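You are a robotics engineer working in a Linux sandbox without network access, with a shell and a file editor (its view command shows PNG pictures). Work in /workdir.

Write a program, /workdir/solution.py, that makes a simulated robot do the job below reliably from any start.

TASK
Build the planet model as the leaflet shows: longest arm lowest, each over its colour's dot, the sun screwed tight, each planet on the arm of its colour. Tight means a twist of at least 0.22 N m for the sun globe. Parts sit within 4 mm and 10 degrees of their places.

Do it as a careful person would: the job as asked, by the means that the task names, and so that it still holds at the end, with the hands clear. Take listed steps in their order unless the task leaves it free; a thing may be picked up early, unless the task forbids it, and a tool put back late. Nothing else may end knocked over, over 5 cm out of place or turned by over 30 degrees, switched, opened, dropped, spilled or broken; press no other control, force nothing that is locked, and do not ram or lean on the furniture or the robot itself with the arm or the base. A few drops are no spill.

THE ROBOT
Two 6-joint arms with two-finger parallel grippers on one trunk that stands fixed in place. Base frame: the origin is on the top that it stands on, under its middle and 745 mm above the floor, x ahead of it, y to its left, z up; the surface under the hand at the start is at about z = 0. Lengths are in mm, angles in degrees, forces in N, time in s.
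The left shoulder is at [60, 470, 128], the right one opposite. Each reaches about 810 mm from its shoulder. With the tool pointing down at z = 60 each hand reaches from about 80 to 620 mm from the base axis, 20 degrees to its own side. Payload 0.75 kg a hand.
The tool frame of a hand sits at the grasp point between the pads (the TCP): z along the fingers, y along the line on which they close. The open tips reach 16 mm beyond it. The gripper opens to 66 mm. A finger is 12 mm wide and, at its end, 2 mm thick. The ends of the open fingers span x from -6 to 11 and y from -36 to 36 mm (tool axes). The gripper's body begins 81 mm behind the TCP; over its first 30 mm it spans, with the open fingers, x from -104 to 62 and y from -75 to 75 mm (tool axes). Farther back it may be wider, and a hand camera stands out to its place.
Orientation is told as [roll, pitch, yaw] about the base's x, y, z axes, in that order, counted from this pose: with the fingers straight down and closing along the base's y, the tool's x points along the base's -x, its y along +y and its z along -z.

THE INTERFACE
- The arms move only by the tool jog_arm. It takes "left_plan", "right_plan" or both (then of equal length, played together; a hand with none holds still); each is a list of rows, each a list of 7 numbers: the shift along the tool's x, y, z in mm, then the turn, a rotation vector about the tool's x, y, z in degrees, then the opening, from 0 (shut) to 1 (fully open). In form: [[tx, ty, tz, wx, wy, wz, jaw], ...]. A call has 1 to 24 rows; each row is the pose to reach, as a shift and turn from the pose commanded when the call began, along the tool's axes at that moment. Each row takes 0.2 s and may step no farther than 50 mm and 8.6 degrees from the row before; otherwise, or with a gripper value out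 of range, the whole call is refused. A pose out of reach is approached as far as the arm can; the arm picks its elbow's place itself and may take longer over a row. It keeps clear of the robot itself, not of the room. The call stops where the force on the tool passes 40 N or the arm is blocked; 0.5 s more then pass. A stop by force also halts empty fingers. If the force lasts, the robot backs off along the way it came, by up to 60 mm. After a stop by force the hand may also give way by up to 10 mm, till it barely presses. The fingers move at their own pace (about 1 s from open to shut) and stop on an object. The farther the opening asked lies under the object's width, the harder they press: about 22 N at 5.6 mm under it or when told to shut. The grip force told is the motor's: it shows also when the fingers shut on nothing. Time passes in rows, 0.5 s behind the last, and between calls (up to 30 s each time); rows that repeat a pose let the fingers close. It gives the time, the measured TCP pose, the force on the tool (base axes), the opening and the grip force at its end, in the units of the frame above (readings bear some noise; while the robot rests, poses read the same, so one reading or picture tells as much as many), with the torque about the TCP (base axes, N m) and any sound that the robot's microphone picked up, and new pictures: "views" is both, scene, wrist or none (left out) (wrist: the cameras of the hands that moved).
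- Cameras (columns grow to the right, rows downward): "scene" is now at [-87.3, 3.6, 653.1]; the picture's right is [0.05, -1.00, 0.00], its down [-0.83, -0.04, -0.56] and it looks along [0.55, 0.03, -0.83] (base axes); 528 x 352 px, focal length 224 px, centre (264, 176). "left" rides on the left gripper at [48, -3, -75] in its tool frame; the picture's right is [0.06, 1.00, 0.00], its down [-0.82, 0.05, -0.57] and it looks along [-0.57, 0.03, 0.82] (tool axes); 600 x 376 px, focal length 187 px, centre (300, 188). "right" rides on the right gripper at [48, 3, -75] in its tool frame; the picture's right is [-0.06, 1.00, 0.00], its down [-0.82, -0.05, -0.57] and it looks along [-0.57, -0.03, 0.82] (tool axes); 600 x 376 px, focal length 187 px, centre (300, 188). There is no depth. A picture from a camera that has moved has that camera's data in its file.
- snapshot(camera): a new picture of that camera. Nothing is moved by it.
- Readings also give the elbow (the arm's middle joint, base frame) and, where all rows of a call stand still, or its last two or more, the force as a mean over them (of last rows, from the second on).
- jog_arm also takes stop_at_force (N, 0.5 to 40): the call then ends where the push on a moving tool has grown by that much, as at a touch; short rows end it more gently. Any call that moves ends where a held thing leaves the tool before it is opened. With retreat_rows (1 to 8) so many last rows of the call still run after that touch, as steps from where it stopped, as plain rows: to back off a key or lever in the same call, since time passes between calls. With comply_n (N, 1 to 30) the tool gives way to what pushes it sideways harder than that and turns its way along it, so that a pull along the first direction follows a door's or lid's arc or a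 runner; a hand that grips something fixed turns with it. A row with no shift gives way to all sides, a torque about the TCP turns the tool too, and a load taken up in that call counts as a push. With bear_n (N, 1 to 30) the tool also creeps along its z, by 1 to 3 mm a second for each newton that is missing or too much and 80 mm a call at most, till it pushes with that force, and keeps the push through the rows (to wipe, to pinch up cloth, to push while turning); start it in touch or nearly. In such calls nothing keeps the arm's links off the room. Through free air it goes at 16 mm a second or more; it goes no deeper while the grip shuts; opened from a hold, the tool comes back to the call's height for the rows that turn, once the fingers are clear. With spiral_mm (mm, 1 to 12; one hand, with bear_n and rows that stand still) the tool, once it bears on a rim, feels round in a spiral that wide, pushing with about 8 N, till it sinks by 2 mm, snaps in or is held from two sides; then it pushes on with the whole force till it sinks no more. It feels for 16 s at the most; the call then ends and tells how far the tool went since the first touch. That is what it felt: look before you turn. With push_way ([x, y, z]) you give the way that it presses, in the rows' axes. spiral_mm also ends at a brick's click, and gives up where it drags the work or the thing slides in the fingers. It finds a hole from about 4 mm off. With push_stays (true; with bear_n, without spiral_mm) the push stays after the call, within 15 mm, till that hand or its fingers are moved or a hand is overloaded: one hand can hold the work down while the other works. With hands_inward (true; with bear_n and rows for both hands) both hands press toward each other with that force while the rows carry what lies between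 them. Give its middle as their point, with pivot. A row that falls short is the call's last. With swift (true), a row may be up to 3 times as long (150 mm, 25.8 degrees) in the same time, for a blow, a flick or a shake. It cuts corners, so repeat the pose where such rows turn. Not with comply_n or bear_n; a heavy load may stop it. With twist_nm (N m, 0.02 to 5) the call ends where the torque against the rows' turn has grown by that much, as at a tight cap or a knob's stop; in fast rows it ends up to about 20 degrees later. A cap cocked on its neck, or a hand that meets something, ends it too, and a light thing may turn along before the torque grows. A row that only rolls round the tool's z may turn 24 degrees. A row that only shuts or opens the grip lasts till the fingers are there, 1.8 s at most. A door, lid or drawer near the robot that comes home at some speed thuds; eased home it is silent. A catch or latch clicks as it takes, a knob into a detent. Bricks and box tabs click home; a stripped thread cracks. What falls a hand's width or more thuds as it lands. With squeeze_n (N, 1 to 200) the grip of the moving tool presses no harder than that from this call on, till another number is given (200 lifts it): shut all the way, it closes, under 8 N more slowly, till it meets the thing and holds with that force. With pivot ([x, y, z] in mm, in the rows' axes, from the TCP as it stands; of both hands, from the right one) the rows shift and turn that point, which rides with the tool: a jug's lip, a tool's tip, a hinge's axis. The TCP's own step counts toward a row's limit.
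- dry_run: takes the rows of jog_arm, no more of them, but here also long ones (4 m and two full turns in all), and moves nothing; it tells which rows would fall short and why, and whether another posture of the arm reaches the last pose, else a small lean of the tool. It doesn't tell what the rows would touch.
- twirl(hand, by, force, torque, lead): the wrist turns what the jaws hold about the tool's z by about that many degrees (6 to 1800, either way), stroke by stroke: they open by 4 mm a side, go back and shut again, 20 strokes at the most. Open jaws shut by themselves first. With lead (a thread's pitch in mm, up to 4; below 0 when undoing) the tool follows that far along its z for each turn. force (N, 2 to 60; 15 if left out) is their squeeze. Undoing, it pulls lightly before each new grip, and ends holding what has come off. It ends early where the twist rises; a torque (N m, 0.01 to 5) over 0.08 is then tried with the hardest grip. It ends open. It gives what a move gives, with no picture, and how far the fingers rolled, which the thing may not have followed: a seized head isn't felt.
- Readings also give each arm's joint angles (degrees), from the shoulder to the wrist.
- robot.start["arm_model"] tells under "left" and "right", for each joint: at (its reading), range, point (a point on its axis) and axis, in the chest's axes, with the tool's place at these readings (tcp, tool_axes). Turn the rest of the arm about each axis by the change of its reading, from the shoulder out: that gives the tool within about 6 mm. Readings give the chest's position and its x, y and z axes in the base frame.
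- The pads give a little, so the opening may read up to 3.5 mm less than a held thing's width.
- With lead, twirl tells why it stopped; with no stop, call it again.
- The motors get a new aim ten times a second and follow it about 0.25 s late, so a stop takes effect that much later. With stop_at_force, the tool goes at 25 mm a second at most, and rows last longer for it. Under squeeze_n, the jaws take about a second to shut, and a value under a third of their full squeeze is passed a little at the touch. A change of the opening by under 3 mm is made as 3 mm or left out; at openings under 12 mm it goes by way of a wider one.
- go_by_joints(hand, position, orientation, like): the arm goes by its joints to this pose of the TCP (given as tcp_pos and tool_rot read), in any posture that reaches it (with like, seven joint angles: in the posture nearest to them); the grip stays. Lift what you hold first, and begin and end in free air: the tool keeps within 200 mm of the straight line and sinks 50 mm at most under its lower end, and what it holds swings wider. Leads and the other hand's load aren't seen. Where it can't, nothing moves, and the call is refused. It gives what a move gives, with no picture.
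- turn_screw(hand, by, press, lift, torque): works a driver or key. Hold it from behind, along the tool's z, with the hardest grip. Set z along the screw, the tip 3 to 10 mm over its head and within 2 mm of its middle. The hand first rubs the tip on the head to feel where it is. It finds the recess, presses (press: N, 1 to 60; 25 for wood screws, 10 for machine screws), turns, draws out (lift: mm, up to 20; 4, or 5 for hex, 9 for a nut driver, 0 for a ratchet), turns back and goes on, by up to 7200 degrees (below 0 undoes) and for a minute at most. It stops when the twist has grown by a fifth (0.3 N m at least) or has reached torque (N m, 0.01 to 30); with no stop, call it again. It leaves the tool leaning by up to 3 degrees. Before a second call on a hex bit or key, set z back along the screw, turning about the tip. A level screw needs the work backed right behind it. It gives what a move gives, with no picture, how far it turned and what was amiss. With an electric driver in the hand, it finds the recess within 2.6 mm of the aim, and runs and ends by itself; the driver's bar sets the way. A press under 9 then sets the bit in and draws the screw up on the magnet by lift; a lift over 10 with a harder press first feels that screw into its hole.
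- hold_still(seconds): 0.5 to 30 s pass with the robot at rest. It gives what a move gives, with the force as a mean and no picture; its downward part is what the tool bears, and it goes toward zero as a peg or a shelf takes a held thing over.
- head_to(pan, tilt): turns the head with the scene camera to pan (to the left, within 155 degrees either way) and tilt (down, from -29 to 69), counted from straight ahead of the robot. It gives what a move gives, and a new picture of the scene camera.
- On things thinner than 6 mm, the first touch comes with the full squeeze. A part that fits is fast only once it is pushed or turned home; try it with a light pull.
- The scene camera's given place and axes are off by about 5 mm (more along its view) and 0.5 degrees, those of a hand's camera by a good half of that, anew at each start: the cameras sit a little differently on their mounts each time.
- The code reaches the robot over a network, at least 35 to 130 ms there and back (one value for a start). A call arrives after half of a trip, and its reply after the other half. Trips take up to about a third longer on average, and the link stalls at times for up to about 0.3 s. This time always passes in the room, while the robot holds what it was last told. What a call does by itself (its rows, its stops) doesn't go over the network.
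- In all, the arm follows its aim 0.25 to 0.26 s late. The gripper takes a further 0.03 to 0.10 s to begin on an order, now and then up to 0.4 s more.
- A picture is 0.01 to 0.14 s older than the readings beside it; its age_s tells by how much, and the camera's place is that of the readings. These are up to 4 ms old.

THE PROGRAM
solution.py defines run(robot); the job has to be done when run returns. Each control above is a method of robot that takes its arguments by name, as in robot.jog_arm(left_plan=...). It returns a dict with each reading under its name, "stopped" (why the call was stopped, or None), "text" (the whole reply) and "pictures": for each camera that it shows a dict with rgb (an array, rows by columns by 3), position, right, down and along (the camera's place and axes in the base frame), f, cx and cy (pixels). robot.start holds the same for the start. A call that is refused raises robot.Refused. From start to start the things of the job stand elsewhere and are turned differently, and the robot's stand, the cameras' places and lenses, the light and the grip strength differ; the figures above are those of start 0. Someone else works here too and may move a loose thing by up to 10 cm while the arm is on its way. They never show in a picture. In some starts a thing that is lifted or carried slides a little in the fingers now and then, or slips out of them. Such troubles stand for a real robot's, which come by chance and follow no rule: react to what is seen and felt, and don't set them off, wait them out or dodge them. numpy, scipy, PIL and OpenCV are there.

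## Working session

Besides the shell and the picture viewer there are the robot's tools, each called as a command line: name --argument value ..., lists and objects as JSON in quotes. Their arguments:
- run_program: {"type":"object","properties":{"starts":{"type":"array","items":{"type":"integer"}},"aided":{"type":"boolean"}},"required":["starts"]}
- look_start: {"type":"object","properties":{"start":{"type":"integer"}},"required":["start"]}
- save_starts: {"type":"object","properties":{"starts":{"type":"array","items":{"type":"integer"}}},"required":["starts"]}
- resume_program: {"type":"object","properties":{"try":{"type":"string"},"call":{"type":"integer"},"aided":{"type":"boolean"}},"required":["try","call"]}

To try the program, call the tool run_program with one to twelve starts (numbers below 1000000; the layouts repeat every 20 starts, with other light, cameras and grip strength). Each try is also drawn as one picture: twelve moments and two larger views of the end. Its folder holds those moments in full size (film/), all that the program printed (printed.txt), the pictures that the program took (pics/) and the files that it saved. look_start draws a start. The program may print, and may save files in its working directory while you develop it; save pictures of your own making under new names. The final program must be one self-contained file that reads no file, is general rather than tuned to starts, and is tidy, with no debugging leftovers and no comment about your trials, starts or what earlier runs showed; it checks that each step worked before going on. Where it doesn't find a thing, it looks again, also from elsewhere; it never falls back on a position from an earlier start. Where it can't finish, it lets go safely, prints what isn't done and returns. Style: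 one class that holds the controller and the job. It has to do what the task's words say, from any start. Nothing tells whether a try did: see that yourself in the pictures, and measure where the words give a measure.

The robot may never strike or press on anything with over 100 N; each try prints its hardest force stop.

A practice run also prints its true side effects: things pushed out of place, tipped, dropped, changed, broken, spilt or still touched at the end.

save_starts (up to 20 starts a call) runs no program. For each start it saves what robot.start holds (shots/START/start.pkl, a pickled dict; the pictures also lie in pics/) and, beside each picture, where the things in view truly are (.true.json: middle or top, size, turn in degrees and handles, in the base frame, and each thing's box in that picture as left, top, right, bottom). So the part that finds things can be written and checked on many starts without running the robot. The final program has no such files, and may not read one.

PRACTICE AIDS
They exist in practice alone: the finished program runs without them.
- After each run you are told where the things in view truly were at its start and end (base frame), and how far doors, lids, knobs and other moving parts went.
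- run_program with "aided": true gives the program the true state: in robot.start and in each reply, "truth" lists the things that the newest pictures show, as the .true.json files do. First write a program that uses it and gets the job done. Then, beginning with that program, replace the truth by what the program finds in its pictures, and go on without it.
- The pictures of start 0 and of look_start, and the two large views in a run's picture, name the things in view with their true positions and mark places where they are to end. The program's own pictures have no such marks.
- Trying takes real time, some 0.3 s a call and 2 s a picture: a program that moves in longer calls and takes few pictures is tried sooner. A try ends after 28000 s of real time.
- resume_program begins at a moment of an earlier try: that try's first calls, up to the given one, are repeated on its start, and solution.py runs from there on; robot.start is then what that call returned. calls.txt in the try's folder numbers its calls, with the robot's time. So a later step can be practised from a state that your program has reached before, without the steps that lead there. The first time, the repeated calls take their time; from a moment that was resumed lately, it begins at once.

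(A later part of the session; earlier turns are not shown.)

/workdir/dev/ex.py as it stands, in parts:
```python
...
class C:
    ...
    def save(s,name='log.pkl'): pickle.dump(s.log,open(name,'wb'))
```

run_program --starts '[70,71,72,73,74,75,76,77,78,79,87,107]'

```text
start 70: the program ran to its end; ended at 1531 s after 917 calls; force stops 0; side effects: none; picture: runs/049_start70/film.png
truly, at the start (base frame, mm): planet model base middle [351.0, 14.0, 60.0], turned -104.0 degrees; purple planet arm middle [272.0, 274.0, 55.0], turned 1.0 degrees; neptune globe middle [380.0, -268.0, 27.0], turned 4.0 degrees; teal planet arm middle [117.0, 321.0, 10.0], turned -90.0 degrees; uranus globe middle [170.0, -306.0, 20.0], turned -13.0 degrees; yellow planet arm middle [257.0, 216.0, 44.0], turned 1.0 degrees; saturn globe middle [340.0, -365.0, 33.0], turned 180.0 degrees; orange planet arm middle [247.0, 332.0, 39.0], turned 1.0 degrees; jupiter globe middle [456.0, -303.0, 34.0], turned 63.0 degrees; red planet arm middle [413.0, 334.0, 33.0], turned -179.0 degrees; mars globe middle [164.0, -373.0, 15.0], turned 22.0 degrees; blue planet arm middle [421.0, 218.0, 28.0], turned -179.0 degrees; earth globe middle [340.0, -445.0, 27.0], turned 180.0 degrees; white planet arm middle [426.0, 392.0, 22.0], turned -179.0 degrees; venus globe middle [266.0, -325.0, 25.0], turned 169.0 degrees; grey planet arm middle [434.0, 276.0, 17.0], turned -179.0 degrees
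truly, at the end (base frame, mm): planet model base middle [266.0, -18.0, 60.0], turned 145.0 degrees; purple planet arm middle [205.0, 26.0, 65.0], turned 144.0 degrees; neptune globe middle [140.0, 74.0, 121.0], turned 68.0 degrees; teal planet arm middle [321.0, -56.0, 71.0], turned -35.0 degrees; uranus globe middle [381.0, -97.0, 121.0], turned 3.0 degrees; yellow planet arm middle [261.0, -76.0, 76.0], turned -95.0 degrees; saturn globe middle [255.0, -141.0, 124.0], turned -125.0 degrees; orange planet arm middle [270.0, 33.0, 82.0], turned 86.0 degrees; jupiter globe middle [274.0, 90.0, 127.0], turned 97.0 degrees; red planet arm middle [227.0, -36.0, 87.0], turned -155.0 degrees; blue planet arm middle [299.0, -2.0, 92.0], turned 25.0 degrees; earth globe middle [337.0, 16.0, 118.0], turned -86.0 degrees; white planet arm middle [242.0, 0.0, 98.0], turned 144.0 degrees; venus globe middle [213.0, 21.0, 118.0], turned -174.0 degrees; grey planet arm middle [285.0, -31.0, 103.0], turned -36.0 degrees; sun globe middle [266.0, -18.0, 137.0], turned -139.0 degrees
The planet model is built.

start 71: the program ran to its end; ended at 1518 s after 929 calls; force stops 0; side effects: none; picture: runs/049_start71/film.png
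truly, at the start (base frame, mm): planet model base middle [360.0, 159.0, 60.0], turned 89.0 degrees; purple planet arm middle [290.0, 411.0, 55.0], turned -6.0 degrees; neptune globe middle [440.0, -215.0, 29.0], turned 180.0 degrees; teal planet arm middle [240.0, 539.0, 50.0], turned 2.0 degrees; uranus globe middle [292.0, -342.0, 20.0], turned -59.0 degrees; yellow planet arm middle [292.0, 357.0, 44.0], turned -1.0 degrees; saturn globe middle [338.0, -116.0, 31.0], turned -99.0 degrees; orange planet arm middle [272.0, 471.0, 39.0], turned -6.0 degrees; jupiter globe middle [421.0, -82.0, 26.0], turned -175.0 degrees; red planet arm middle [438.0, 453.0, 33.0], turned 174.0 degrees; mars globe middle [295.0, -265.0, 23.0], turned -12.0 degrees; blue planet arm middle [431.0, 337.0, 28.0], turned 174.0 degrees; earth globe middle [340.0, -295.0, 27.0], turned 180.0 degrees; white planet arm middle [457.0, 509.0, 22.0], turned 174.0 degrees; venus globe middle [237.0, -178.0, 25.0], turned -108.0 degrees; grey planet arm middle [450.0, 393.0, 17.0], turned 174.0 degrees
truly, at the end (base frame, mm): planet model base middle [264.0, 15.0, 60.0], turned 148.0 degrees; purple planet arm middle [200.0, 54.0, 65.0], turned 148.0 degrees; neptune globe middle [131.0, 96.0, 121.0], turned -104.0 degrees; teal planet arm middle [320.0, -20.0, 71.0], turned -32.0 degrees; uranus globe middle [383.0, -58.0, 121.0], turned -20.0 degrees; yellow planet arm middle [262.0, -44.0, 76.0], turned -92.0 degrees; saturn globe middle [259.0, -109.0, 124.0], turned -105.0 degrees; orange planet arm middle [265.0, 66.0, 82.0], turned 88.0 degrees; jupiter globe middle [267.0, 123.0, 127.0], turned 154.0 degrees; red planet arm middle [226.0, -5.0, 87.0], turned -152.0 degrees;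 mars globe middle [183.0, -29.0, 116.0], turned 16.0 degrees; blue planet arm middle [296.0, 32.0, 92.0], turned 28.0 degrees; earth globe middle [333.0, 52.0, 118.0], turned -115.0 degrees; white planet arm middle [239.0, 31.0, 98.0], turned 148.0 degrees; venus globe middle [208.0, 50.0, 118.0], turned -120.0 degrees; grey planet arm middle [283.0, 3.0, 103.0], turned -33.0 degrees
The planet model is built.

start 72: the program ran to its end; ended at 1683 s after 1004 calls; force stops 0; side effects: none; picture: runs/049_start72/film.png
truly, at the start (base frame, mm): planet model base middle [244.0, 8.0, 60.0], turned -92.0 degrees; purple planet arm middle [305.0, 299.0, 55.0], turned 1.0 degrees; neptune globe middle [500.0, -180.0, 19.0], turned 163.0 degrees; teal planet arm middle [296.0, 415.0, 50.0], turned 1.0 degrees; uranus globe middle [224.0, -324.0, 28.0], turned 9.0 degrees; yellow planet arm middle [290.0, 241.0, 44.0], turned 1.0 degrees; saturn globe middle [340.0, -315.0, 33.0], turned 180.0 degrees; orange planet arm middle [280.0, 357.0, 39.0], turned 1.0 degrees; jupiter globe middle [487.0, -259.0, 34.0], turned 65.0 degrees; red planet arm middle [433.0, 182.0, 30.0], turned -37.0 degrees; mars globe middle [278.0, -303.0, 23.0], turned 112.0 degrees; blue planet arm middle [434.0, 259.0, 28.0], turned 179.0 degrees; earth globe middle [426.0, -220.0, 24.0], turned 144.0 degrees; white planet arm middle [459.0, 417.0, 22.0], turned -179.0 degrees; venus globe middle [262.0, -380.0, 25.0], turned 177.0 degrees; grey planet arm middle [467.0, 301.0, 17.0], turned -179.0 degrees
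truly, at the end (base frame, mm): planet model base middle [258.0, -17.0, 60.0], turned 148.0 degrees; purple planet arm middle [195.0, 23.0, 65.0], turned 147.0 degrees; neptune globe middle [127.0, 67.0, 121.0], turned -108.0 degrees; teal planet arm middle [314.0, -52.0, 71.0], turned -32.0 degrees; uranus globe middle [377.0, -91.0, 121.0], turned 24.0 degrees; yellow planet arm middle [256.0, -76.0, 76.0], turned -92.0 degrees; saturn globe middle [254.0, -141.0, 124.0], turned -133.0 degrees; orange planet arm middle [259.0, 34.0, 82.0], turned 88.0 degrees; jupiter globe middle [261.0, 91.0, 127.0], turned 92.0 degrees; red planet arm middle [220.0, -38.0, 87.0], turned -152.0 degrees; mars globe middle [176.0, -61.0, 116.0], turned 159.0 degrees; blue planet arm middle [290.0, 0.0, 92.0], turned 28.0 degrees; earth globe middle [328.0, 20.0, 118.0], turned 27.0 degrees; white planet arm middle [233.0, -1.0, 98.0], turned 147.0 degrees; venus globe middle [203.0, 18.0, 118.0], turned -167.0 degrees; grey planet arm middle [277.0, -30.0, 103.0], turned -33.0 degrees
The planet model is built.

start 73: the program ran to its end; ended at 1574 s after 1007 calls; force stops 0; side effects: none; picture: runs/049_start73/film.png
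truly, at the start (base frame, mm): planet model base middle [245.0, 75.0, 60.0], turned 168.0 degrees; purple planet arm middle [277.0, 344.0, 55.0], turned -3.0 degrees; neptune globe middle [383.0, -236.0, 27.0], turned -149.0 degrees; teal planet arm middle [275.0, 461.0, 50.0], turned -3.0 degrees; uranus globe middle [208.0, -375.0, 28.0], turned 55.0 degrees; yellow planet arm middle [258.0, 287.0, 44.0], turned -3.0 degrees; saturn globe middle [324.0, -132.0, 17.0], turned 170.0 degrees; orange planet arm middle [256.0, 404.0, 39.0], turned -3.0 degrees; jupiter globe middle [471.0, -194.0, 34.0], turned 154.0 degrees; red planet arm middle [422.0, 395.0, 33.0], turned 177.0 degrees; blue planet arm middle [414.0, 255.0, 28.0], turned -39.0 degrees; earth globe middle [340.0, -345.0, 27.0], turned 180.0 degrees; white planet arm middle [438.0, 452.0, 22.0], turned 177.0 degrees; venus globe middle [196.0, -184.0, 25.0], turned -159.0 degrees; grey planet arm middle [439.0, 336.0, 17.0], turned 177.0 degrees; sun globe middle [440.0, -345.0, 39.0], turned 180.0 degrees
truly, at the end (base frame, mm): planet model base middle [254.0, -11.0, 60.0], turned 148.0 degrees; purple planet arm middle [192.0, 29.0, 65.0], turned 147.0 degrees; neptune globe middle [124.0, 73.0, 121.0], turned -64.0 degrees; teal planet arm middle [311.0, -47.0, 71.0], turned -32.0 degrees; uranus globe middle [373.0, -86.0, 121.0], turned -11.0 degrees; yellow planet arm middle [252.0, -70.0, 76.0], turned -92.0 degrees; saturn globe middle [250.0, -136.0, 124.0], turned 142.0 degrees; orange planet arm middle [255.0, 39.0, 82.0], turned 89.0 degrees; jupiter globe middle [256.0, 97.0, 127.0], turned 179.0 degrees; red planet arm middle [217.0, -32.0, 87.0], turned -152.0 degrees; mars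 globe middle [173.0, -55.0, 116.0], turned 52.0 degrees; blue planet arm middle [286.0, 6.0, 92.0], turned 28.0 degrees; earth globe middle [324.0, 26.0, 118.0], turned -116.0 degrees; white planet arm middle [229.0, 5.0, 98.0], turned 147.0 degrees; venus globe middle [199.0, 24.0, 118.0], turned -161.0 degrees; grey planet arm middle [274.0, -24.0, 103.0], turned -33.0 degrees
The planet model is built.

start 74: the program ran to its end; ended at 1538 s after 929 calls; force stops 0; side effects: none; picture: runs/049_start74/film.png
truly, at the start (base frame, mm): planet model base middle [292.0, 64.0, 60.0], turned -92.0 degrees; purple planet arm middle [284.0, 351.0, 55.0], turned 2.0 degrees; neptune globe middle [497.0, -164.0, 19.0], turned 170.0 degrees; teal planet arm middle [273.0, 467.0, 50.0], turned 2.0 degrees; uranus globe middle [168.0, -280.0, 20.0], turned 98.0 degrees; yellow planet arm middle [269.0, 293.0, 44.0], turned 2.0 degrees; saturn globe middle [340.0, -265.0, 33.0], turned 180.0 degrees; orange planet arm middle [258.0, 408.0, 39.0], turned 2.0 degrees; jupiter globe middle [437.0, -152.0, 22.0], turned 28.0 degrees; red planet arm middle [424.0, 413.0, 33.0], turned -178.0 degrees; mars globe middle [281.0, -389.0, 15.0], turned -87.0 degrees; blue planet arm middle [466.0, 256.0, 28.0], turned -46.0 degrees; earth globe middle [329.0, -321.0, 25.0], turned 26.0 degrees; white planet arm middle [436.0, 471.0, 22.0], turned -178.0 degrees; venus globe middle [155.0, -191.0, 17.0], turned 83.0 degrees; grey planet arm middle [446.0, 355.0, 17.0], turned -178.0 degrees
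truly, at the end (base frame, mm): planet model base middle [261.0, -10.0, 60.0], turned 148.0 degrees; purple planet arm middle [198.0, 30.0, 65.0], turned 148.0 degrees; neptune globe middle [129.0, 74.0, 121.0], turned -101.0 degrees; teal planet arm middle [317.0, -45.0, 71.0], turned -32.0 degrees; uranus globe middle [379.0, -84.0, 121.0], turned 106.0 degrees; yellow planet arm middle [259.0, -69.0, 76.0], turned -92.0 degrees; saturn globe middle [257.0, -133.0, 124.0], turned -132.0 degrees; orange planet arm middle [262.0, 41.0, 82.0], turned 88.0 degrees; jupiter globe middle [264.0, 98.0, 127.0], turned -177.0 degrees; red planet arm middle [223.0, -30.0, 87.0], turned -152.0 degrees; mars globe middle [180.0, -53.0, 116.0], turned -89.0 degrees; blue planet arm middle [293.0, 7.0, 92.0], turned 28.0 degrees; earth globe middle [331.0, 27.0, 118.0], turned 33.0 degrees; white planet arm middle [235.0, 6.0, 98.0], turned 148.0 degrees; venus globe middle [205.0, 25.0, 118.0], turned 59.0 degrees; grey planet arm middle [280.0, -23.0, 103.0], turned -33.0 degrees
The planet model is built.

start 75: the program ran to its end; ended at 1642 s after 971 calls; force stops 0; side effects: none; picture: runs/049_start75/film.png
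truly, at the start (base frame, mm): planet model base middle [325.0, -40.0, 60.0], turned 159.0 degrees; purple planet arm middle [285.0, 296.0, 55.0], turned 0.0 degrees; neptune globe middle [497.0, -260.0, 19.0], turned 101.0 degrees; teal planet arm middle [258.0, 433.0, 50.0], turned -158.0 degrees; uranus globe middle [152.0, -290.0, 20.0], turned -100.0 degrees; yellow planet arm middle [269.0, 238.0, 44.0], turned 0.0 degrees; saturn globe middle [340.0, -315.0, 33.0], turned 180.0 degrees; orange planet arm middle [261.0, 354.0, 39.0], turned 0.0 degrees; jupiter globe middle [385.0, -249.0, 34.0], turned -161.0 degrees; red planet arm middle [427.0, 354.0, 33.0], turned 180.0 degrees; mars globe middle [303.0, -426.0, 23.0], turned 31.0 degrees; blue planet arm middle [468.0, 212.0, 28.0], turned -78.0 degrees; earth globe middle [340.0, -395.0, 27.0], turned 180.0 degrees; white planet arm middle [440.0, 412.0, 22.0], turned 180.0 degrees; venus globe middle [246.0, -223.0, 25.0], turned 79.0 degrees; grey planet arm middle [447.0, 296.0, 17.0], turned 180.0 degrees
truly, at the end (base frame, mm): planet model base middle [281.0, -11.0, 60.0], turned 148.0 degrees; purple planet arm middle [219.0, 30.0, 65.0], turned 146.0 degrees; neptune globe middle [152.0, 75.0, 121.0], turned 158.0 degrees; teal planet arm middle [337.0, -47.0, 71.0], turned -32.0 degrees; uranus globe middle [399.0, -86.0, 121.0], turned -127.0 degrees; yellow planet arm middle [278.0, -70.0, 76.0], turned -93.0 degrees; saturn globe middle [276.0, -135.0, 124.0], turned -141.0 degrees; orange planet arm middle [283.0, 40.0, 82.0], turned 88.0 degrees; jupiter globe middle [285.0, 97.0, 127.0], turned -133.0 degrees; red planet arm middle [243.0, -31.0, 87.0], turned -153.0 degrees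; mars globe middle [199.0, -54.0, 116.0], turned 89.0 degrees; blue planet arm middle [313.0, 6.0, 92.0], turned 28.0 degrees; earth globe middle [351.0, 26.0, 118.0], turned -79.0 degrees; white planet arm middle [256.0, 5.0, 98.0], turned 147.0 degrees; venus globe middle [226.0, 24.0, 118.0], turned 87.0 degrees; grey planet arm middle [301.0, -24.0, 103.0], turned -33.0 degrees
The planet model is built.

start 76: the program ran to its end; ended at 1522 s after 992 calls; force stops 0; side effects: none; picture: runs/049_start76/film.png
truly, at the start (base frame, mm): planet model base middle [308.0, 67.0, 60.0], turned 65.0 degrees; purple planet arm middle [285.0, 359.0, 55.0], turned -3.0 degrees; neptune globe middle [450.0, -209.0, 27.0], turned -180.0 degrees; teal planet arm middle [283.0, 475.0, 50.0], turned -3.0 degrees; uranus globe middle [271.0, -193.0, 28.0], turned -45.0 degrees; yellow planet arm middle [103.0, 283.0, 36.0], turned -91.0 degrees; saturn globe middle [340.0, -265.0, 33.0], turned 180.0 degrees; orange planet arm middle [264.0, 418.0, 39.0], turned -3.0 degrees; jupiter globe middle [396.0, -162.0, 34.0], turned -45.0 degrees; red planet arm middle [430.0, 410.0, 33.0], turned 177.0 degrees; mars globe middle [148.0, -271.0, 15.0], turned -1.0 degrees; blue planet arm middle [362.0, 249.0, 22.0], turned 177.0 degrees; earth globe middle [395.0, -235.0, 25.0], turned 73.0 degrees; white planet arm middle [446.0, 468.0, 22.0], turned 177.0 degrees; venus globe middle [209.0, -288.0, 25.0], turned 135.0 degrees; grey planet arm middle [473.0, 266.0, 17.0], turned -175.0 degrees
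truly, at the end (base frame, mm): planet model base middle [247.0, -27.0, 60.0], turned 20.0 degrees; purple planet arm middle [317.0, -1.0, 65.0], turned 21.0 degrees; neptune globe middle [392.0, 28.0, 121.0], turned 161.0 degrees; teal planet arm middle [184.0, -51.0, 71.0], turned -159.0 degrees; uranus globe middle [116.0, -76.0, 121.0], turned 5.0 degrees; yellow planet arm middle [202.0, 10.0, 76.0], turned 140.0 degrees; saturn globe middle [152.0, 52.0, 124.0], turned -99.0 degrees; orange planet arm middle [286.0, -60.0, 82.0], turned -40.0 degrees; jupiter globe middle [331.0, -96.0, 127.0], turned -34.0 degrees; red planet arm middle [254.0, 15.0, 87.0], turned 80.0 degrees; blue planet arm middle [241.0, -63.0, 92.0], turned -100.0 degrees; earth globe middle [234.0, -105.0, 118.0], turned 100.0 degrees; white planet arm middle [275.0, -17.0, 98.0], turned 20.0 degrees; venus globe middle [309.0, -4.0, 118.0], turned -153.0 degrees; grey planet arm middle [225.0, -35.0, 103.0], turned -160.0 degrees; mercury globe middle [197.0, -45.0, 115.0], turned 91.0 degrees
The planet model is built.

start 77: the program ran to its end; ended at 1487 s after 900 calls; force stops 0; side effects: none; picture: runs/049_start77/film.png
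truly, at the start (base frame, mm): planet model base middle [273.0, 90.0, 60.0], turned 114.0 degrees; purple planet arm middle [290.0, 366.0, 55.0], turned -3.0 degrees; neptune globe middle [384.0, -137.0, 19.0], turned 126.0 degrees; teal planet arm middle [288.0, 483.0, 50.0], turned -3.0 degrees; uranus globe middle [145.0, -356.0, 20.0], turned 111.0 degrees; yellow planet arm middle [271.0, 309.0, 44.0], turned -3.0 degrees; saturn globe middle [340.0, -265.0, 33.0], turned -180.0 degrees; orange planet arm middle [269.0, 426.0, 39.0], turned -3.0 degrees; jupiter globe middle [427.0, -229.0, 34.0], turned 16.0 degrees; red planet arm middle [435.0, 417.0, 33.0], turned 177.0 degrees; mars globe middle [311.0, -188.0, 23.0], turned 139.0 degrees; blue planet arm middle [436.0, 301.0, 28.0], turned 177.0 degrees; earth globe middle [340.0, -345.0, 27.0], turned -180.0 degrees; white planet arm middle [451.0, 474.0, 22.0], turned 177.0 degrees; venus globe middle [220.0, -203.0, 25.0], turned -154.0 degrees; grey planet arm middle [452.0, 358.0, 17.0], turned 177.0 degrees
truly, at the end (base frame, mm): planet model base middle [245.0, -4.0, 60.0], turned 154.0 degrees; purple planet arm middle [178.0, 28.0, 65.0], turned 155.0 degrees; neptune globe middle [105.0, 63.0, 121.0], turned -150.0 degrees; teal planet arm middle [305.0, -33.0, 71.0], turned -26.0 degrees; uranus globe middle [371.0, -65.0, 121.0], turned -107.0 degrees; yellow planet arm middle [249.0, -63.0, 76.0], turned -86.0 degrees; saturn globe middle [253.0, -127.0, 124.0], turned -136.0 degrees; orange planet arm middle [242.0, 47.0, 82.0], turned 94.0 degrees; jupiter globe middle [238.0, 104.0, 127.0], turned 50.0 degrees; red planet arm middle [210.0, -28.0, 87.0], turned -146.0 degrees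; mars globe middle [169.0, -55.0, 116.0], turned 171.0 degrees; blue planet arm middle [276.0, 16.0, 92.0], turned 34.0 degrees; earth globe middle [311.0, 40.0, 118.0], turned -159.0 degrees; white planet arm middle [219.0, 9.0, 98.0], turned 154.0 degrees; venus globe middle [187.0, 25.0, 118.0], turned -151.0 degrees; grey planet arm middle [266.0, -14.0, 103.0], turned -27.0 degrees
The planet model is built.

start 78: the program ran to its end; ended at 1627 s after 996 calls; force stops 0; side effects: none; picture: runs/049_start78/film.png
truly, at the start (base frame, mm): planet model base middle [352.0, 25.0, 60.0], turned -80.0 degrees; purple planet arm middle [275.0, 357.0, 55.0], turned 0.0 degrees; neptune globe middle [440.0, -265.0, 29.0], turned 180.0 degrees; teal planet arm middle [268.0, 473.0, 50.0], turned 0.0 degrees; uranus globe middle [299.0, -198.0, 28.0], turned -115.0 degrees; yellow planet arm middle [259.0, 299.0, 44.0], turned 0.0 degrees; saturn globe middle [340.0, -265.0, 33.0], turned 180.0 degrees; orange planet arm middle [252.0, 415.0, 39.0], turned 0.0 degrees; jupiter globe middle [413.0, -212.0, 34.0], turned -110.0 degrees; red planet arm middle [418.0, 414.0, 33.0], turned 180.0 degrees; mars globe middle [173.0, -324.0, 15.0], turned -74.0 degrees; blue planet arm middle [424.0, 298.0, 28.0], turned 180.0 degrees; earth globe middle [507.0, -225.0, 9.0], turned -135.0 degrees; white planet arm middle [431.0, 472.0, 22.0], turned 180.0 degrees; venus globe middle [277.0, -265.0, 25.0], turned -117.0 degrees; grey planet arm middle [437.0, 356.0, 17.0], turned 180.0 degrees
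truly, at the end (base frame, mm): planet model base middle [263.0, -9.0, 60.0], turned 148.0 degrees; purple planet arm middle [199.0, 30.0, 65.0], turned 148.0 degrees; neptune globe middle [130.0, 72.0, 121.0], turned -95.0 degrees; teal planet arm middle [320.0, -44.0, 71.0], turned -32.0 degrees; uranus globe middle [382.0, -83.0, 121.0], turned -106.0 degrees; yellow planet arm middle [261.0, -68.0, 76.0], turned -92.0 degrees; saturn globe middle [259.0, -133.0, 124.0], turned -141.0 degrees; orange planet arm middle [264.0, 42.0, 82.0], turned 88.0 degrees; jupiter globe middle [266.0, 99.0, 127.0], turned -62.0 degrees; red planet arm middle [225.0, -30.0, 87.0], turned -152.0 degrees; mars globe middle [182.0, -53.0, 116.0], turned 14.0 degrees; blue planet arm middle [295.0, 8.0, 92.0], turned 28.0 degrees; earth globe middle [332.0, 28.0, 118.0], turned -57.0 degrees; white planet arm middle [238.0, 7.0, 98.0], turned 148.0 degrees; venus globe middle [207.0, 26.0, 118.0], turned -128.0 degrees; grey planet arm middle [282.0, -22.0, 103.0], turned -33.0 degrees
The planet model is built.

start 79: the program ran to its end; ended at 1621 s after 995 calls; force stops 0; side effects: none; picture: runs/049_start79/film.png
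truly, at the start (base frame, mm): planet model base middle [247.0, 99.0, 60.0], turned 59.0 degrees; purple planet arm middle [303.0, 409.0, 55.0], turned 1.0 degrees; neptune globe middle [440.0, -215.0, 29.0], turned 180.0 degrees; teal planet arm middle [293.0, 524.0, 50.0], turned 1.0 degrees; uranus globe middle [207.0, -228.0, 28.0], turned 144.0 degrees; yellow planet arm middle [288.0, 350.0, 44.0], turned 1.0 degrees; saturn globe middle [340.0, -215.0, 33.0], turned 180.0 degrees; orange planet arm middle [278.0, 466.0, 39.0], turned 1.0 degrees; jupiter globe middle [466.0, -91.0, 26.0], turned 7.0 degrees; red planet arm middle [445.0, 469.0, 33.0], turned -179.0 degrees; mars globe middle [241.0, -183.0, 23.0], turned 23.0 degrees; blue planet arm middle [453.0, 353.0, 28.0], turned -179.0 degrees; earth globe middle [332.0, -331.0, 25.0], turned 55.0 degrees; white planet arm middle [457.0, 527.0, 22.0], turned -179.0 degrees; venus globe middle [234.0, -352.0, 9.0], turned 33.0 degrees; grey planet arm middle [465.0, 411.0, 17.0], turned -179.0 degrees
truly, at the end (base frame, mm): planet model base middle [260.0, 13.0, 60.0], turned 145.0 degrees; purple planet arm middle [200.0, 57.0, 65.0], turned 144.0 degrees; neptune globe middle [134.0, 104.0, 121.0], turned -106.0 degrees; teal planet arm middle [315.0, -25.0, 71.0], turned -35.0 degrees; uranus globe middle [376.0, -67.0, 121.0], turned 140.0 degrees; yellow planet arm middle [255.0, -45.0, 76.0], turned -95.0 degrees; saturn globe middle [250.0, -110.0, 124.0], turned -144.0 degrees; orange planet arm middle [264.0, 64.0, 82.0], turned 86.0 degrees; jupiter globe middle [268.0, 121.0, 127.0], turned -18.0 degrees; red planet arm middle [222.0, -5.0, 87.0], turned -155.0 degrees; mars globe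 middle [177.0, -26.0, 116.0], turned 39.0 degrees; blue planet arm middle [293.0, 29.0, 92.0], turned 25.0 degrees; earth globe middle [332.0, 47.0, 118.0], turned 120.0 degrees; white planet arm middle [236.0, 30.0, 98.0], turned 145.0 degrees; venus globe middle [206.0, 51.0, 118.0], turned -163.0 degrees; grey planet arm middle [279.0, 0.0, 103.0], turned -35.0 degrees
The planet model is built.

start 87: the program ran to its end; ended at 1586 s after 1047 calls; force stops 0; side effects: none; picture: runs/049_start87/film.png
truly, at the start (base frame, mm): planet model base middle [311.0, -7.0, 60.0], turned 158.0 degrees; purple planet arm middle [285.0, 248.0, 55.0], turned -2.0 degrees; neptune globe middle [403.0, -232.0, 19.0], turned 145.0 degrees; teal planet arm middle [281.0, 364.0, 50.0], turned -2.0 degrees; uranus globe middle [286.0, -271.0, 28.0], turned -104.0 degrees; yellow planet arm middle [267.0, 191.0, 44.0], turned -2.0 degrees; saturn globe middle [340.0, -365.0, 33.0], turned 180.0 degrees; orange planet arm middle [139.0, 260.0, 31.0], turned -93.0 degrees; jupiter globe middle [488.0, -253.0, 34.0], turned 20.0 degrees; red planet arm middle [429.0, 301.0, 33.0], turned 178.0 degrees; mars globe middle [178.0, -441.0, 15.0], turned -29.0 degrees; blue planet arm middle [431.0, 185.0, 28.0], turned 178.0 degrees; earth globe middle [399.0, -324.0, 25.0], turned -83.0 degrees; white planet arm middle [444.0, 359.0, 22.0], turned 178.0 degrees; venus globe middle [265.0, -331.0, 25.0], turned -98.0 degrees; grey planet arm middle [446.0, 243.0, 17.0], turned 178.0 degrees
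truly, at the end (base frame, mm): planet model base middle [271.0, -18.0, 60.0], turned 148.0 degrees; purple planet arm middle [208.0, 22.0, 65.0], turned 147.0 degrees; neptune globe middle [140.0, 66.0, 121.0], turned -136.0 degrees; teal planet arm middle [328.0, -53.0, 71.0], turned -32.0 degrees; uranus globe middle [390.0, -91.0, 121.0], turned -95.0 degrees; yellow planet arm middle [269.0, -77.0, 76.0], turned -92.0 degrees; saturn globe middle [267.0, -142.0, 124.0], turned -124.0 degrees; orange planet arm middle [273.0, 33.0, 82.0], turned 88.0 degrees; jupiter globe middle [274.0, 90.0, 127.0], turned 50.0 degrees; red planet arm middle [233.0, -38.0, 87.0], turned -152.0 degrees; mars globe middle [190.0, -61.0, 116.0], turned -146.0 degrees; blue planet arm middle [303.0, -1.0, 92.0], turned 28.0 degrees; earth globe middle [341.0, 19.0, 118.0], turned -12.0 degrees; white planet arm middle [246.0, -2.0, 98.0], turned 147.0 degrees; venus globe middle [216.0, 17.0, 118.0], turned -70.0 degrees; grey planet arm middle [291.0, -31.0, 103.0], turned -33.0 degrees
The planet model is built.

start 107: the program ran to its end; ended at 1596 s after 1008 calls; force stops 0; side effects: none; picture: runs/049_start107/film.png
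truly, at the start (base frame, mm): planet model base middle [311.0, -6.0, 60.0], turned 158.0 degrees; purple planet arm middle [284.0, 248.0, 55.0], turned -2.0 degrees; neptune globe middle [403.0, -232.0, 19.0], turned 145.0 degrees; teal planet arm middle [280.0, 364.0, 50.0], turned -2.0 degrees; uranus globe middle [286.0, -271.0, 28.0], turned -104.0 degrees; yellow planet arm middle [267.0, 191.0, 44.0], turned -2.0 degrees; saturn globe middle [340.0, -365.0, 33.0], turned -180.0 degrees; orange planet arm middle [139.0, 260.0, 31.0], turned -93.0 degrees; jupiter globe middle [488.0, -253.0, 34.0], turned 20.0 degrees; red planet arm middle [429.0, 301.0, 33.0], turned 178.0 degrees; mars globe middle [178.0, -441.0, 15.0], turned -28.0 degrees; blue planet arm middle [431.0, 185.0, 28.0], turned 178.0 degrees; earth globe middle [399.0, -324.0, 25.0], turned -83.0 degrees; white planet arm middle [443.0, 359.0, 22.0], turned 178.0 degrees; venus globe middle [265.0, -331.0, 25.0], turned -98.0 degrees; grey planet arm middle [446.0, 243.0, 17.0], turned 178.0 degrees
truly, at the end (base frame, mm): planet model base middle [278.0, -22.0, 60.0], turned 143.0 degrees; purple planet arm middle [219.0, 24.0, 65.0], turned 142.0 degrees; neptune globe middle [155.0, 74.0, 121.0], turned -152.0 degrees; teal planet arm middle [331.0, -62.0, 71.0], turned -37.0 degrees; uranus globe middle [390.0, -106.0, 121.0], turned -99.0 degrees; yellow planet arm middle [271.0, -80.0, 76.0], turned -97.0 degrees; saturn globe middle [263.0, -145.0, 124.0], turned -128.0 degrees; orange planet arm middle [283.0, 29.0, 82.0], turned 84.0 degrees; jupiter globe middle [290.0, 86.0, 127.0], turned 43.0 degrees; red planet arm middle [238.0, -39.0, 87.0], turned -157.0 degrees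; blue planet arm middle [311.0, -8.0, 92.0], turned 23.0 degrees; earth globe middle [350.0, 9.0, 118.0], turned -8.0 degrees; white planet arm middle [254.0, -4.0, 98.0], turned 143.0 degrees; venus globe middle [225.0, 17.0, 118.0], turned -83.0 degrees; grey planet arm middle [296.0, -36.0, 103.0], turned -37.0 degrees; mercury globe middle [320.0, -54.0, 115.0], turned -76.0 degrees
The planet model is built.
```

```bash
cd /workdir && cat > tmp/endm2.py <<'E'
import sys, glob, os
from PIL import Image, ImageDraw
run, out = sys.argv[1], sys.argv[2]
ims=[]
for s in sys.argv[3:]:
    fs = sorted(glob.glob(f'runs/{run}_start{s}/pics/*_right.png'), key=lambda f:int(os.path.basename(f).split('_')[0]))[-3:]
    for f in fs[:1]:
        im=Image.open(f).convert('RGB').crop((150,45,450,255)).resize((600,420),Image.LANCZOS)
        ImageDraw.Draw(im).text((4,4),s+' '+os.path.basename(f),fill=(255,0,255))
        ims.append(im)
M=Image.new('RGB',(600*3,420*((len(ims)+2)//3)))
for i,im in enumerate(ims): M.paste(im,(600*(i%3),420*(i//3)))
M.save(out)
E
python tmp/endm2.py 049 tmp/end_d.png 70 71 72 73 74 75 76 77 78 79 87 107; sed -n 1,5p runs/049_start70/calls.txt | cut -c1-400; for s in 70 71 72 73 74 75 76 77 78 79 87 107; do echo "== $s: go_by_joints at $(grep -n go_by_joints runs/049_start$s/calls.txt | cut -d: -f1 | tr '\n' ' ') dry $(grep -c dry_run runs/049_start$s/calls.txt)"; cat runs/049_start$s/printed.txt; done
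```

```text
1 0.8 s go_by_joints
2 1.6 s go_by_joints
3 4.1 s jog_arm
4 6.7 s jog_arm
5 7.9 s head_to
== 70: go_by_joints at 1 2 502 503  dry 41
The planet model is built.
== 71: go_by_joints at 1 2 531 532  dry 35
The planet model is built.
== 72: go_by_joints at 1 2 442 443 446 447 563 564 860 861  dry 25
The planet model is built.
== 73: go_by_joints at 1 2 227 228 231 232 555 556 794 795  dry 50
The planet model is built.
== 74: go_by_joints at 1 2 308 309 547 548  dry 50
The planet model is built.
== 75: go_by_joints at 1 2 53 54 162 163 166 167 534 535  dry 15
The planet model is built.
== 76: go_by_joints at 1 2 548 549 581 582  dry 41
The planet model is built.
== 77: go_by_joints at 1 2 463 464  dry 48
The planet model is built.
== 78: go_by_joints at 1 2 570 571  dry 69
The planet model is built.
== 79: go_by_joints at 1 2 539 540 638 639  dry 32
The planet model is built.
== 87: go_by_joints at 1 2 506 507  dry 94
The planet model is built.
== 107: go_by_joints at 1 2 199 200 203 204 452 453 539 540  dry 88
The planet model is built.
```

View /workdir/tmp/end_d.png

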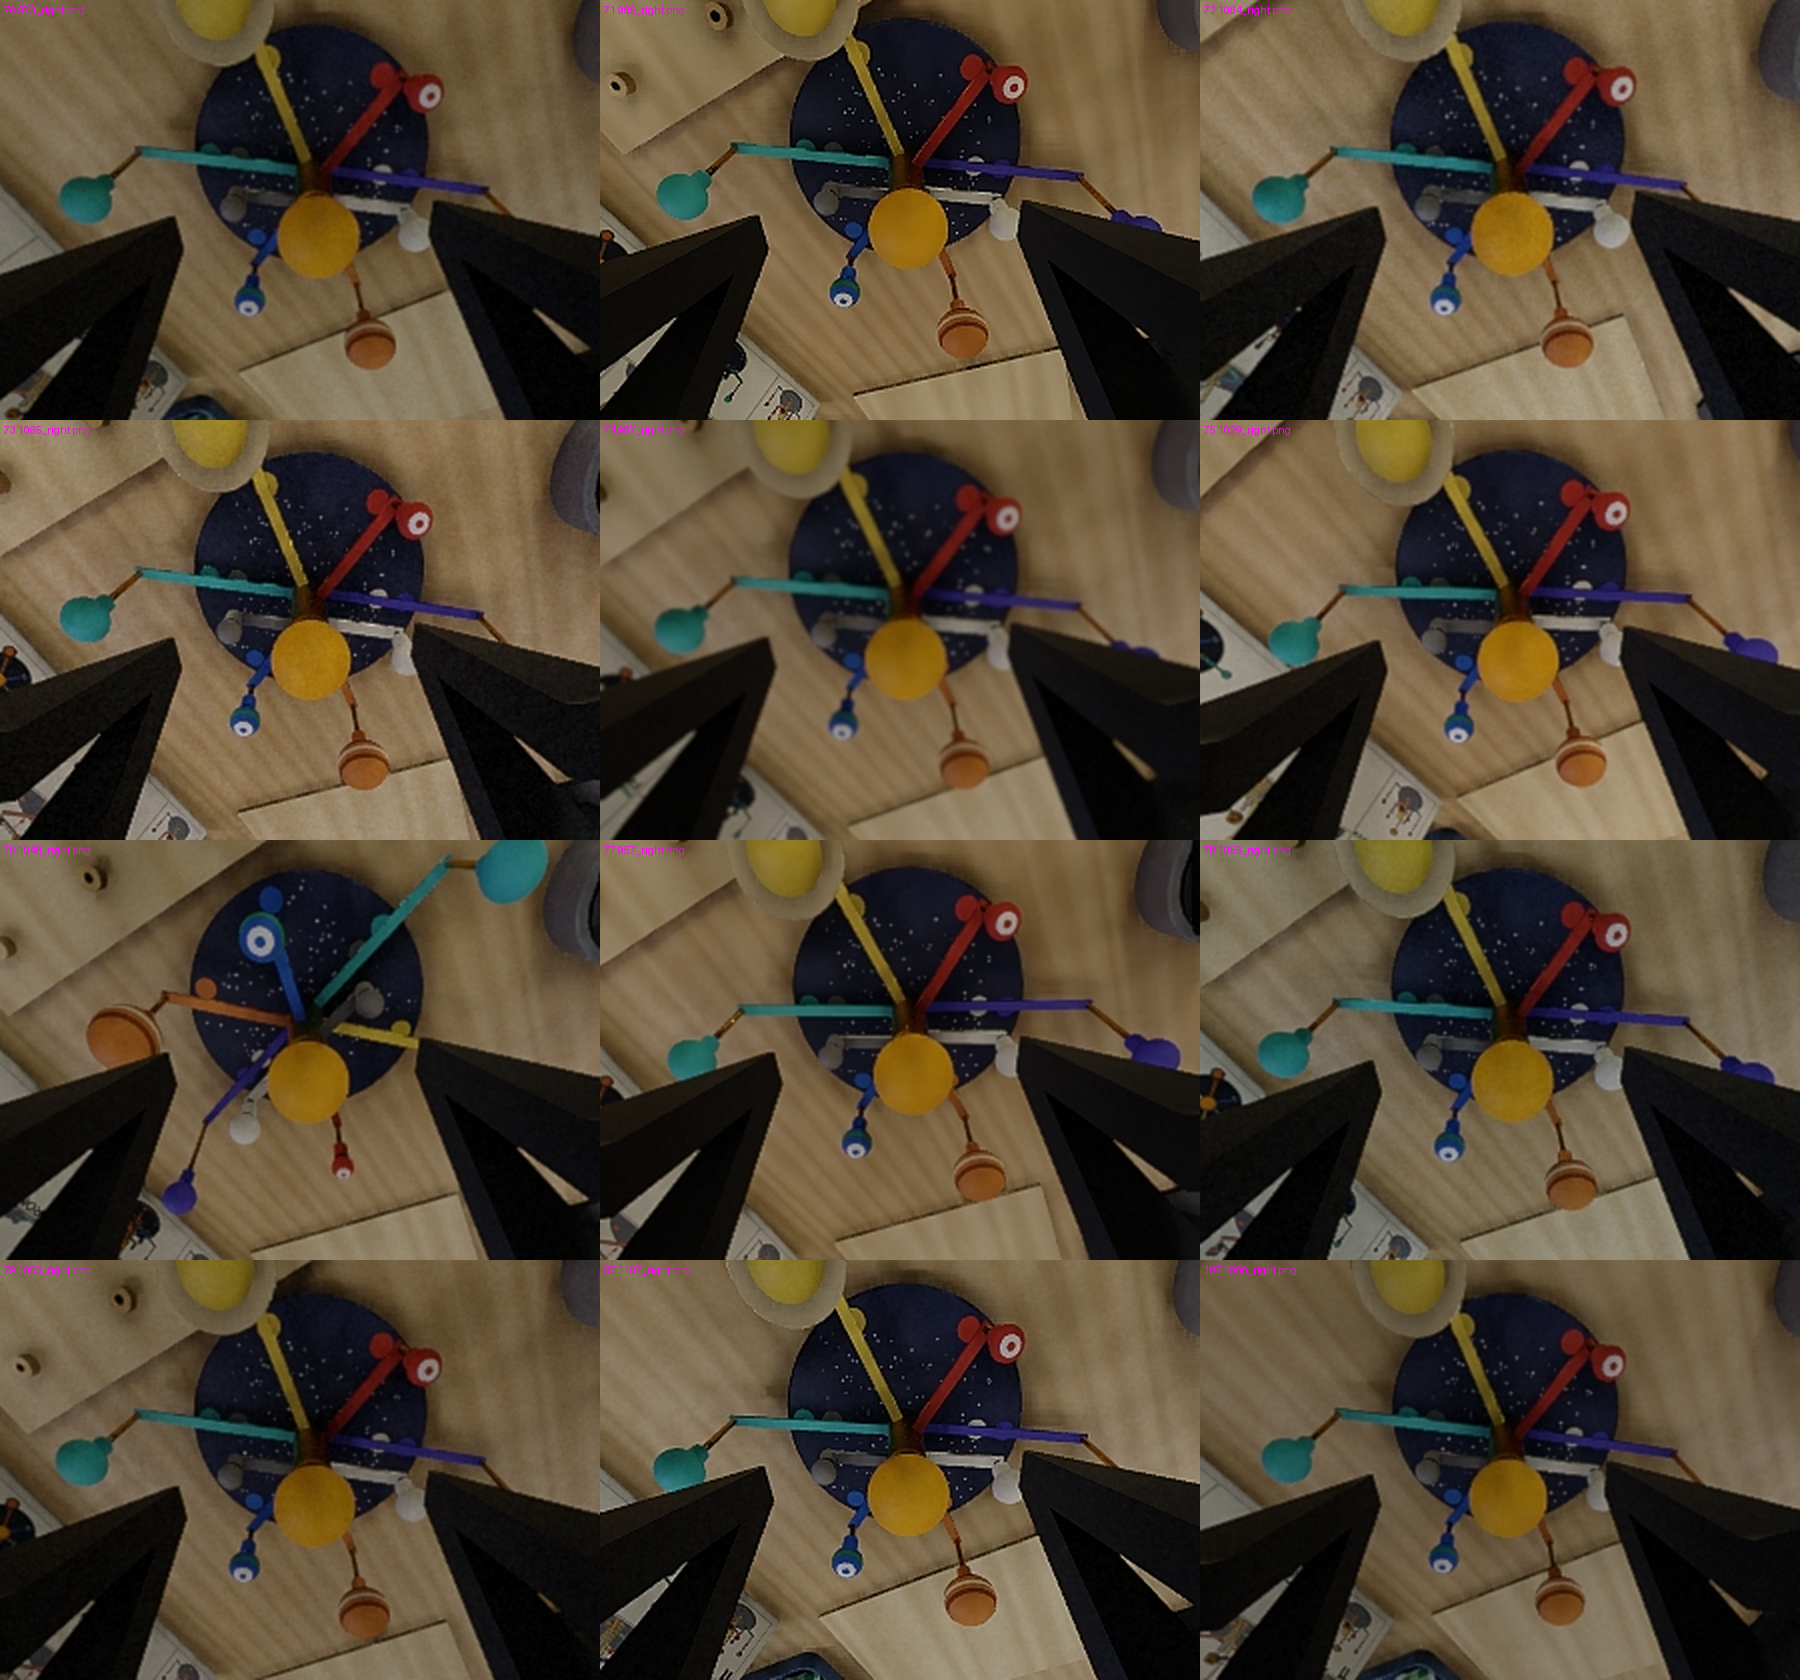

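```bash
cd /workdir && grep -n "^TWIST\|TWIST =" solution.py; for sc in 72:442 72:860 73:227 73:794 74:308 75:53 75:162 76:548 76:581 79:638 107:199 107:452; do s=${sc%:*}; c=${sc#*:}; echo "== $s $c: $(sed -n "$((c-4)),$((c+6))p" runs/049_start$s/calls.txt | awk '{printf "%s@%s:%s ", $1,$2,substr($4,1,3)}')"; done; ls runs/049_start72/pics | sort -n | head -20 | tr '\n' ' '; cat runs/049_start72/pics/$(ls runs/049_start72/pics | sort -n | grep json | sed -n 40p)
```

```text
67:STROKE, TWIST = 280.0, 0.33
== 72 442: 438@771.7:jog 439@773.5:jog 440@775.9:jog 441@777.8:jog 442@778.6:go_ 443@779.4:go_ 444@780.5:jog 445@784.1:jog 446@784.9:go_ 447@785.6:go_ 448@787.4:jog 
== 72 860: 856@1472.7:jog 857@1475.2:jog 858@1475.3:sna 859@1477.7:jog 860@1478.5:go_ 861@1479.3:go_ 862@1480.5:jog 863@1485.1:jog 864@1485.2:dry 865@1488.4:jog 866@1491.4:jog 
== 73 227: 223@410.1:jog 224@411.3:jog 225@413.2:jog 226@415.0:jog 227@415.7:go_ 228@416.5:go_ 229@417.6:jog 230@420.8:jog 231@421.6:go_ 232@422.3:go_ 233@423.9:jog 
== 73 794: 790@1284.0:jog 791@1287.8:jog 792@1287.8:sna 793@1291.8:jog 794@1292.6:go_ 795@1293.4:go_ 796@1294.3:jog 797@1297.1:jog 798@1301.9:jog 799@1306.7:jog 800@1310.3:jog 
== 74 308: 304@538.0:jog 305@540.6:jog 306@540.6:sna 307@542.9:jog 308@543.7:go_ 309@544.5:go_ 310@545.8:jog 311@548.8:jog 312@551.5:jog 313@555.7:jog 314@558.5:jog 
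== 75 53: 49@142.4:jog 50@143.7:jog 51@145.0:jog 52@148.5:jog 53@149.3:go_ 54@150.2:go_ 55@151.7:jog 56@153.7:jog 57@159.1:jog 58@159.2:sna 59@160.8:jog 
== 75 162: 158@352.8:jog 159@353.6:jog 160@354.9:jog 161@357.2:jog 162@358.1:go_ 163@358.9:go_ 164@360.2:jog 165@364.9:jog 166@365.7:go_ 167@366.6:go_ 168@368.4:jog 
== 76 548: 544@893.9:jog 545@898.2:jog 546@898.3:sna 547@901.1:jog 548@901.9:go_ 549@902.7:go_ 550@906.3:jog 551@909.7:jog 552@910.9:jog 553@914.3:jog 554@917.7:jog 
== 76 581: 577@969.8:jog 578@971.0:jog 579@973.2:jog 580@977.0:jog 581@977.8:go_ 582@978.6:go_ 583@979.9:jog 584@982.5:jog 585@982.6:sna 586@984.0:jog 587@986.0:jog 
== 79 638: 634@1108.6:jog 635@1108.6:sna 636@1111.0:jog 637@1111.1:sna 638@1111.9:go_ 639@1112.7:go_ 640@1117.5:jog 641@1122.1:jog 642@1124.1:jog 643@1125.7:jog 644@1127.7:jog 
== 107 199: 195@394.3:jog 196@395.8:jog 197@398.2:jog 198@399.8:jog 199@400.6:go_ 200@401.4:go_ 201@402.6:jog 202@406.0:jog 203@406.8:go_ 204@407.6:go_ 205@409.2:jog 
== 107 452: 448@790.6:jog 449@792.5:jog 450@793.9:jog 451@798.4:jog 452@799.2:go_ 453@800.0:go_ 454@801.2:jog 455@805.1:jog 456@809.7:jog 457@813.7:jog 458@813.8:sna 
000_left.json 000_left.png 000_right.json 000_right.png 000_scene.json 000_scene.png 006_scene.json 006_scene.png 008_left.json 008_left.png 009_left.json 009_left.png 011_left.json 011_left.png 012_left.json 012_left.png 013_left.json 013_left.png 015_left.json 015_left.png {"position": [299.5, -18.8, 236.1], "right": [0.0561, -0.9984, 0.0102], "down": [-0.844, -0.0419, 0.5346], "along": [-0.5334, -0.0387, -0.845], "f": 187.2, "cx": 300.0, "cy": 188.0, "age_s": 0.033}
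```

```bash
cd /workdir && cat > tmp/sol_probe.py <<'E'
def run(robot):
    s=robot.start
    print('stopped:',s.get('stopped'))
    print([l for l in s['text'].split('\n') if any(k in l for k in ('sound','heard','gripper_width','tcp_pos','reach'))])
    for c in ('scene','left','right'): robot.snapshot(camera=c)
E
cp tmp/sol_probe.py solution.py
```

```text
(no output)
```

resume_program --try "049_start75" --call 161

```text
start 75: the program ran to its end; ended at 358 s after 3 calls; force stops 0; side effects: none; picture: runs/050_start75/film.png
truly, at the start (base frame, mm): planet model base middle [325.0, -40.0, 60.0], turned 159.0 degrees; purple planet arm middle [285.0, 296.0, 55.0], turned 0.0 degrees; neptune globe middle [497.0, -260.0, 19.0], turned 101.0 degrees; teal planet arm middle [258.0, 433.0, 50.0], turned -158.0 degrees; uranus globe middle [152.0, -290.0, 20.0], turned -100.0 degrees; yellow planet arm middle [269.0, 238.0, 44.0], turned 0.0 degrees; saturn globe middle [340.0, -315.0, 33.0], turned 180.0 degrees; orange planet arm middle [261.0, 354.0, 39.0], turned 0.0 degrees; jupiter globe middle [385.0, -249.0, 34.0], turned -161.0 degrees; red planet arm middle [427.0, 354.0, 33.0], turned 180.0 degrees; mars globe middle [303.0, -426.0, 23.0], turned 31.0 degrees; blue planet arm middle [468.0, 212.0, 28.0], turned -78.0 degrees; earth globe middle [340.0, -395.0, 27.0], turned 180.0 degrees; white planet arm middle [440.0, 412.0, 22.0], turned 180.0 degrees; venus globe middle [246.0, -223.0, 25.0], turned 79.0 degrees; grey planet arm middle [447.0, 296.0, 17.0], turned 180.0 degrees
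truly, at the end (base frame, mm): planet model base middle [281.0, -11.0, 60.0], turned 148.0 degrees; purple planet arm middle [219.0, 30.0, 65.0], turned 146.0 degrees; neptune globe middle [497.0, -260.0, 19.0], turned 101.0 degrees; teal planet arm middle [339.0, -48.0, 68.0], turned -32.0 degrees; uranus globe middle [152.0, -290.0, 20.0], turned -100.0 degrees; yellow planet arm middle [268.0, 239.0, 44.0], turned 1.0 degrees; saturn globe middle [340.0, -315.0, 33.0], turned 180.0 degrees; orange planet arm middle [261.0, 354.0, 39.0], turned 0.0 degrees; jupiter globe middle [385.0, -249.0, 34.0], turned -161.0 degrees; red planet arm middle [427.0, 354.0, 33.0], turned 180.0 degrees; mars globe middle [303.0, -426.0, 23.0], turned 31.0 degrees; blue planet arm middle [468.0, 212.0, 28.0], turned -78.0 degrees; earth globe middle [340.0, -395.0, 27.0], turned 180.0 degrees; white planet arm middle [440.0, 412.0, 22.0], turned 180.0 degrees; venus globe middle [246.0, -223.0, 25.0], turned 79.0 degrees; grey planet arm middle [447.0, 296.0, 17.0], turned 180.0 degrees
stopped: stopped in row 7 (left hand): the held thing left the tool; the commanded pose is now the measured one
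['left_tcp_pos: [211.2, 244.4, 43.7]', 'left_gripper_width: 0.0', 'right_tcp_pos: [325.8, -421.0, 288.0]', 'right_gripper_width: 65.9']
```

resume_program --try "049_start107" --call 198

```text
start 107: the program ran to its end; ended at 400 s after 3 calls; force stops 0; side effects: none; picture: runs/051_start107/film.png
truly, at the start (base frame, mm): planet model base middle [311.0, -6.0, 60.0], turned 158.0 degrees; purple planet arm middle [284.0, 248.0, 55.0], turned -2.0 degrees; neptune globe middle [403.0, -232.0, 19.0], turned 145.0 degrees; teal planet arm middle [280.0, 364.0, 50.0], turned -2.0 degrees; uranus globe middle [286.0, -271.0, 28.0], turned -104.0 degrees; yellow planet arm middle [267.0, 191.0, 44.0], turned -2.0 degrees; saturn globe middle [340.0, -365.0, 33.0], turned -180.0 degrees; orange planet arm middle [139.0, 260.0, 31.0], turned -93.0 degrees; jupiter globe middle [488.0, -253.0, 34.0], turned 20.0 degrees; red planet arm middle [429.0, 301.0, 33.0], turned 178.0 degrees; mars globe middle [178.0, -441.0, 15.0], turned -28.0 degrees; blue planet arm middle [431.0, 185.0, 28.0], turned 178.0 degrees; earth globe middle [399.0, -324.0, 25.0], turned -83.0 degrees; white planet arm middle [443.0, 359.0, 22.0], turned 178.0 degrees; venus globe middle [265.0, -331.0, 25.0], turned -98.0 degrees; grey planet arm middle [446.0, 243.0, 17.0], turned 178.0 degrees
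truly, at the end (base frame, mm): planet model base middle [274.0, -17.0, 60.0], turned 147.0 degrees; purple planet arm middle [212.0, 24.0, 65.0], turned 146.0 degrees; neptune globe middle [403.0, -232.0, 19.0], turned 145.0 degrees; teal planet arm middle [331.0, -55.0, 68.0], turned -33.0 degrees; uranus globe middle [286.0, -271.0, 28.0], turned -104.0 degrees; yellow planet arm middle [272.0, -78.0, 74.0], turned -93.0 degrees; saturn globe middle [340.0, -365.0, 33.0], turned -180.0 degrees; orange planet arm middle [142.0, 259.0, 31.0], turned -94.0 degrees; jupiter globe middle [488.0, -253.0, 34.0], turned 20.0 degrees; red planet arm middle [429.0, 301.0, 33.0], turned 178.0 degrees; blue planet arm middle [431.0, 185.0, 28.0], turned 178.0 degrees; earth globe middle [399.0, -324.0, 25.0], turned -83.0 degrees; white planet arm middle [443.0, 359.0, 22.0], turned 178.0 degrees; venus globe middle [265.0, -331.0, 25.0], turned -98.0 degrees; grey planet arm middle [446.0, 243.0, 17.0], turned 178.0 degrees; mercury globe middle [343.0, -227.0, 14.0], turned -124.0 degrees
stopped: stopped in row 3 (left hand): the held thing left the tool; the commanded pose is now the measured one
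['left_tcp_pos: [140.7, 307.4, 74.1]', 'left_gripper_width: 0.0', 'right_tcp_pos: [331.5, -420.8, 287.9]', 'right_gripper_width: 65.8']
```

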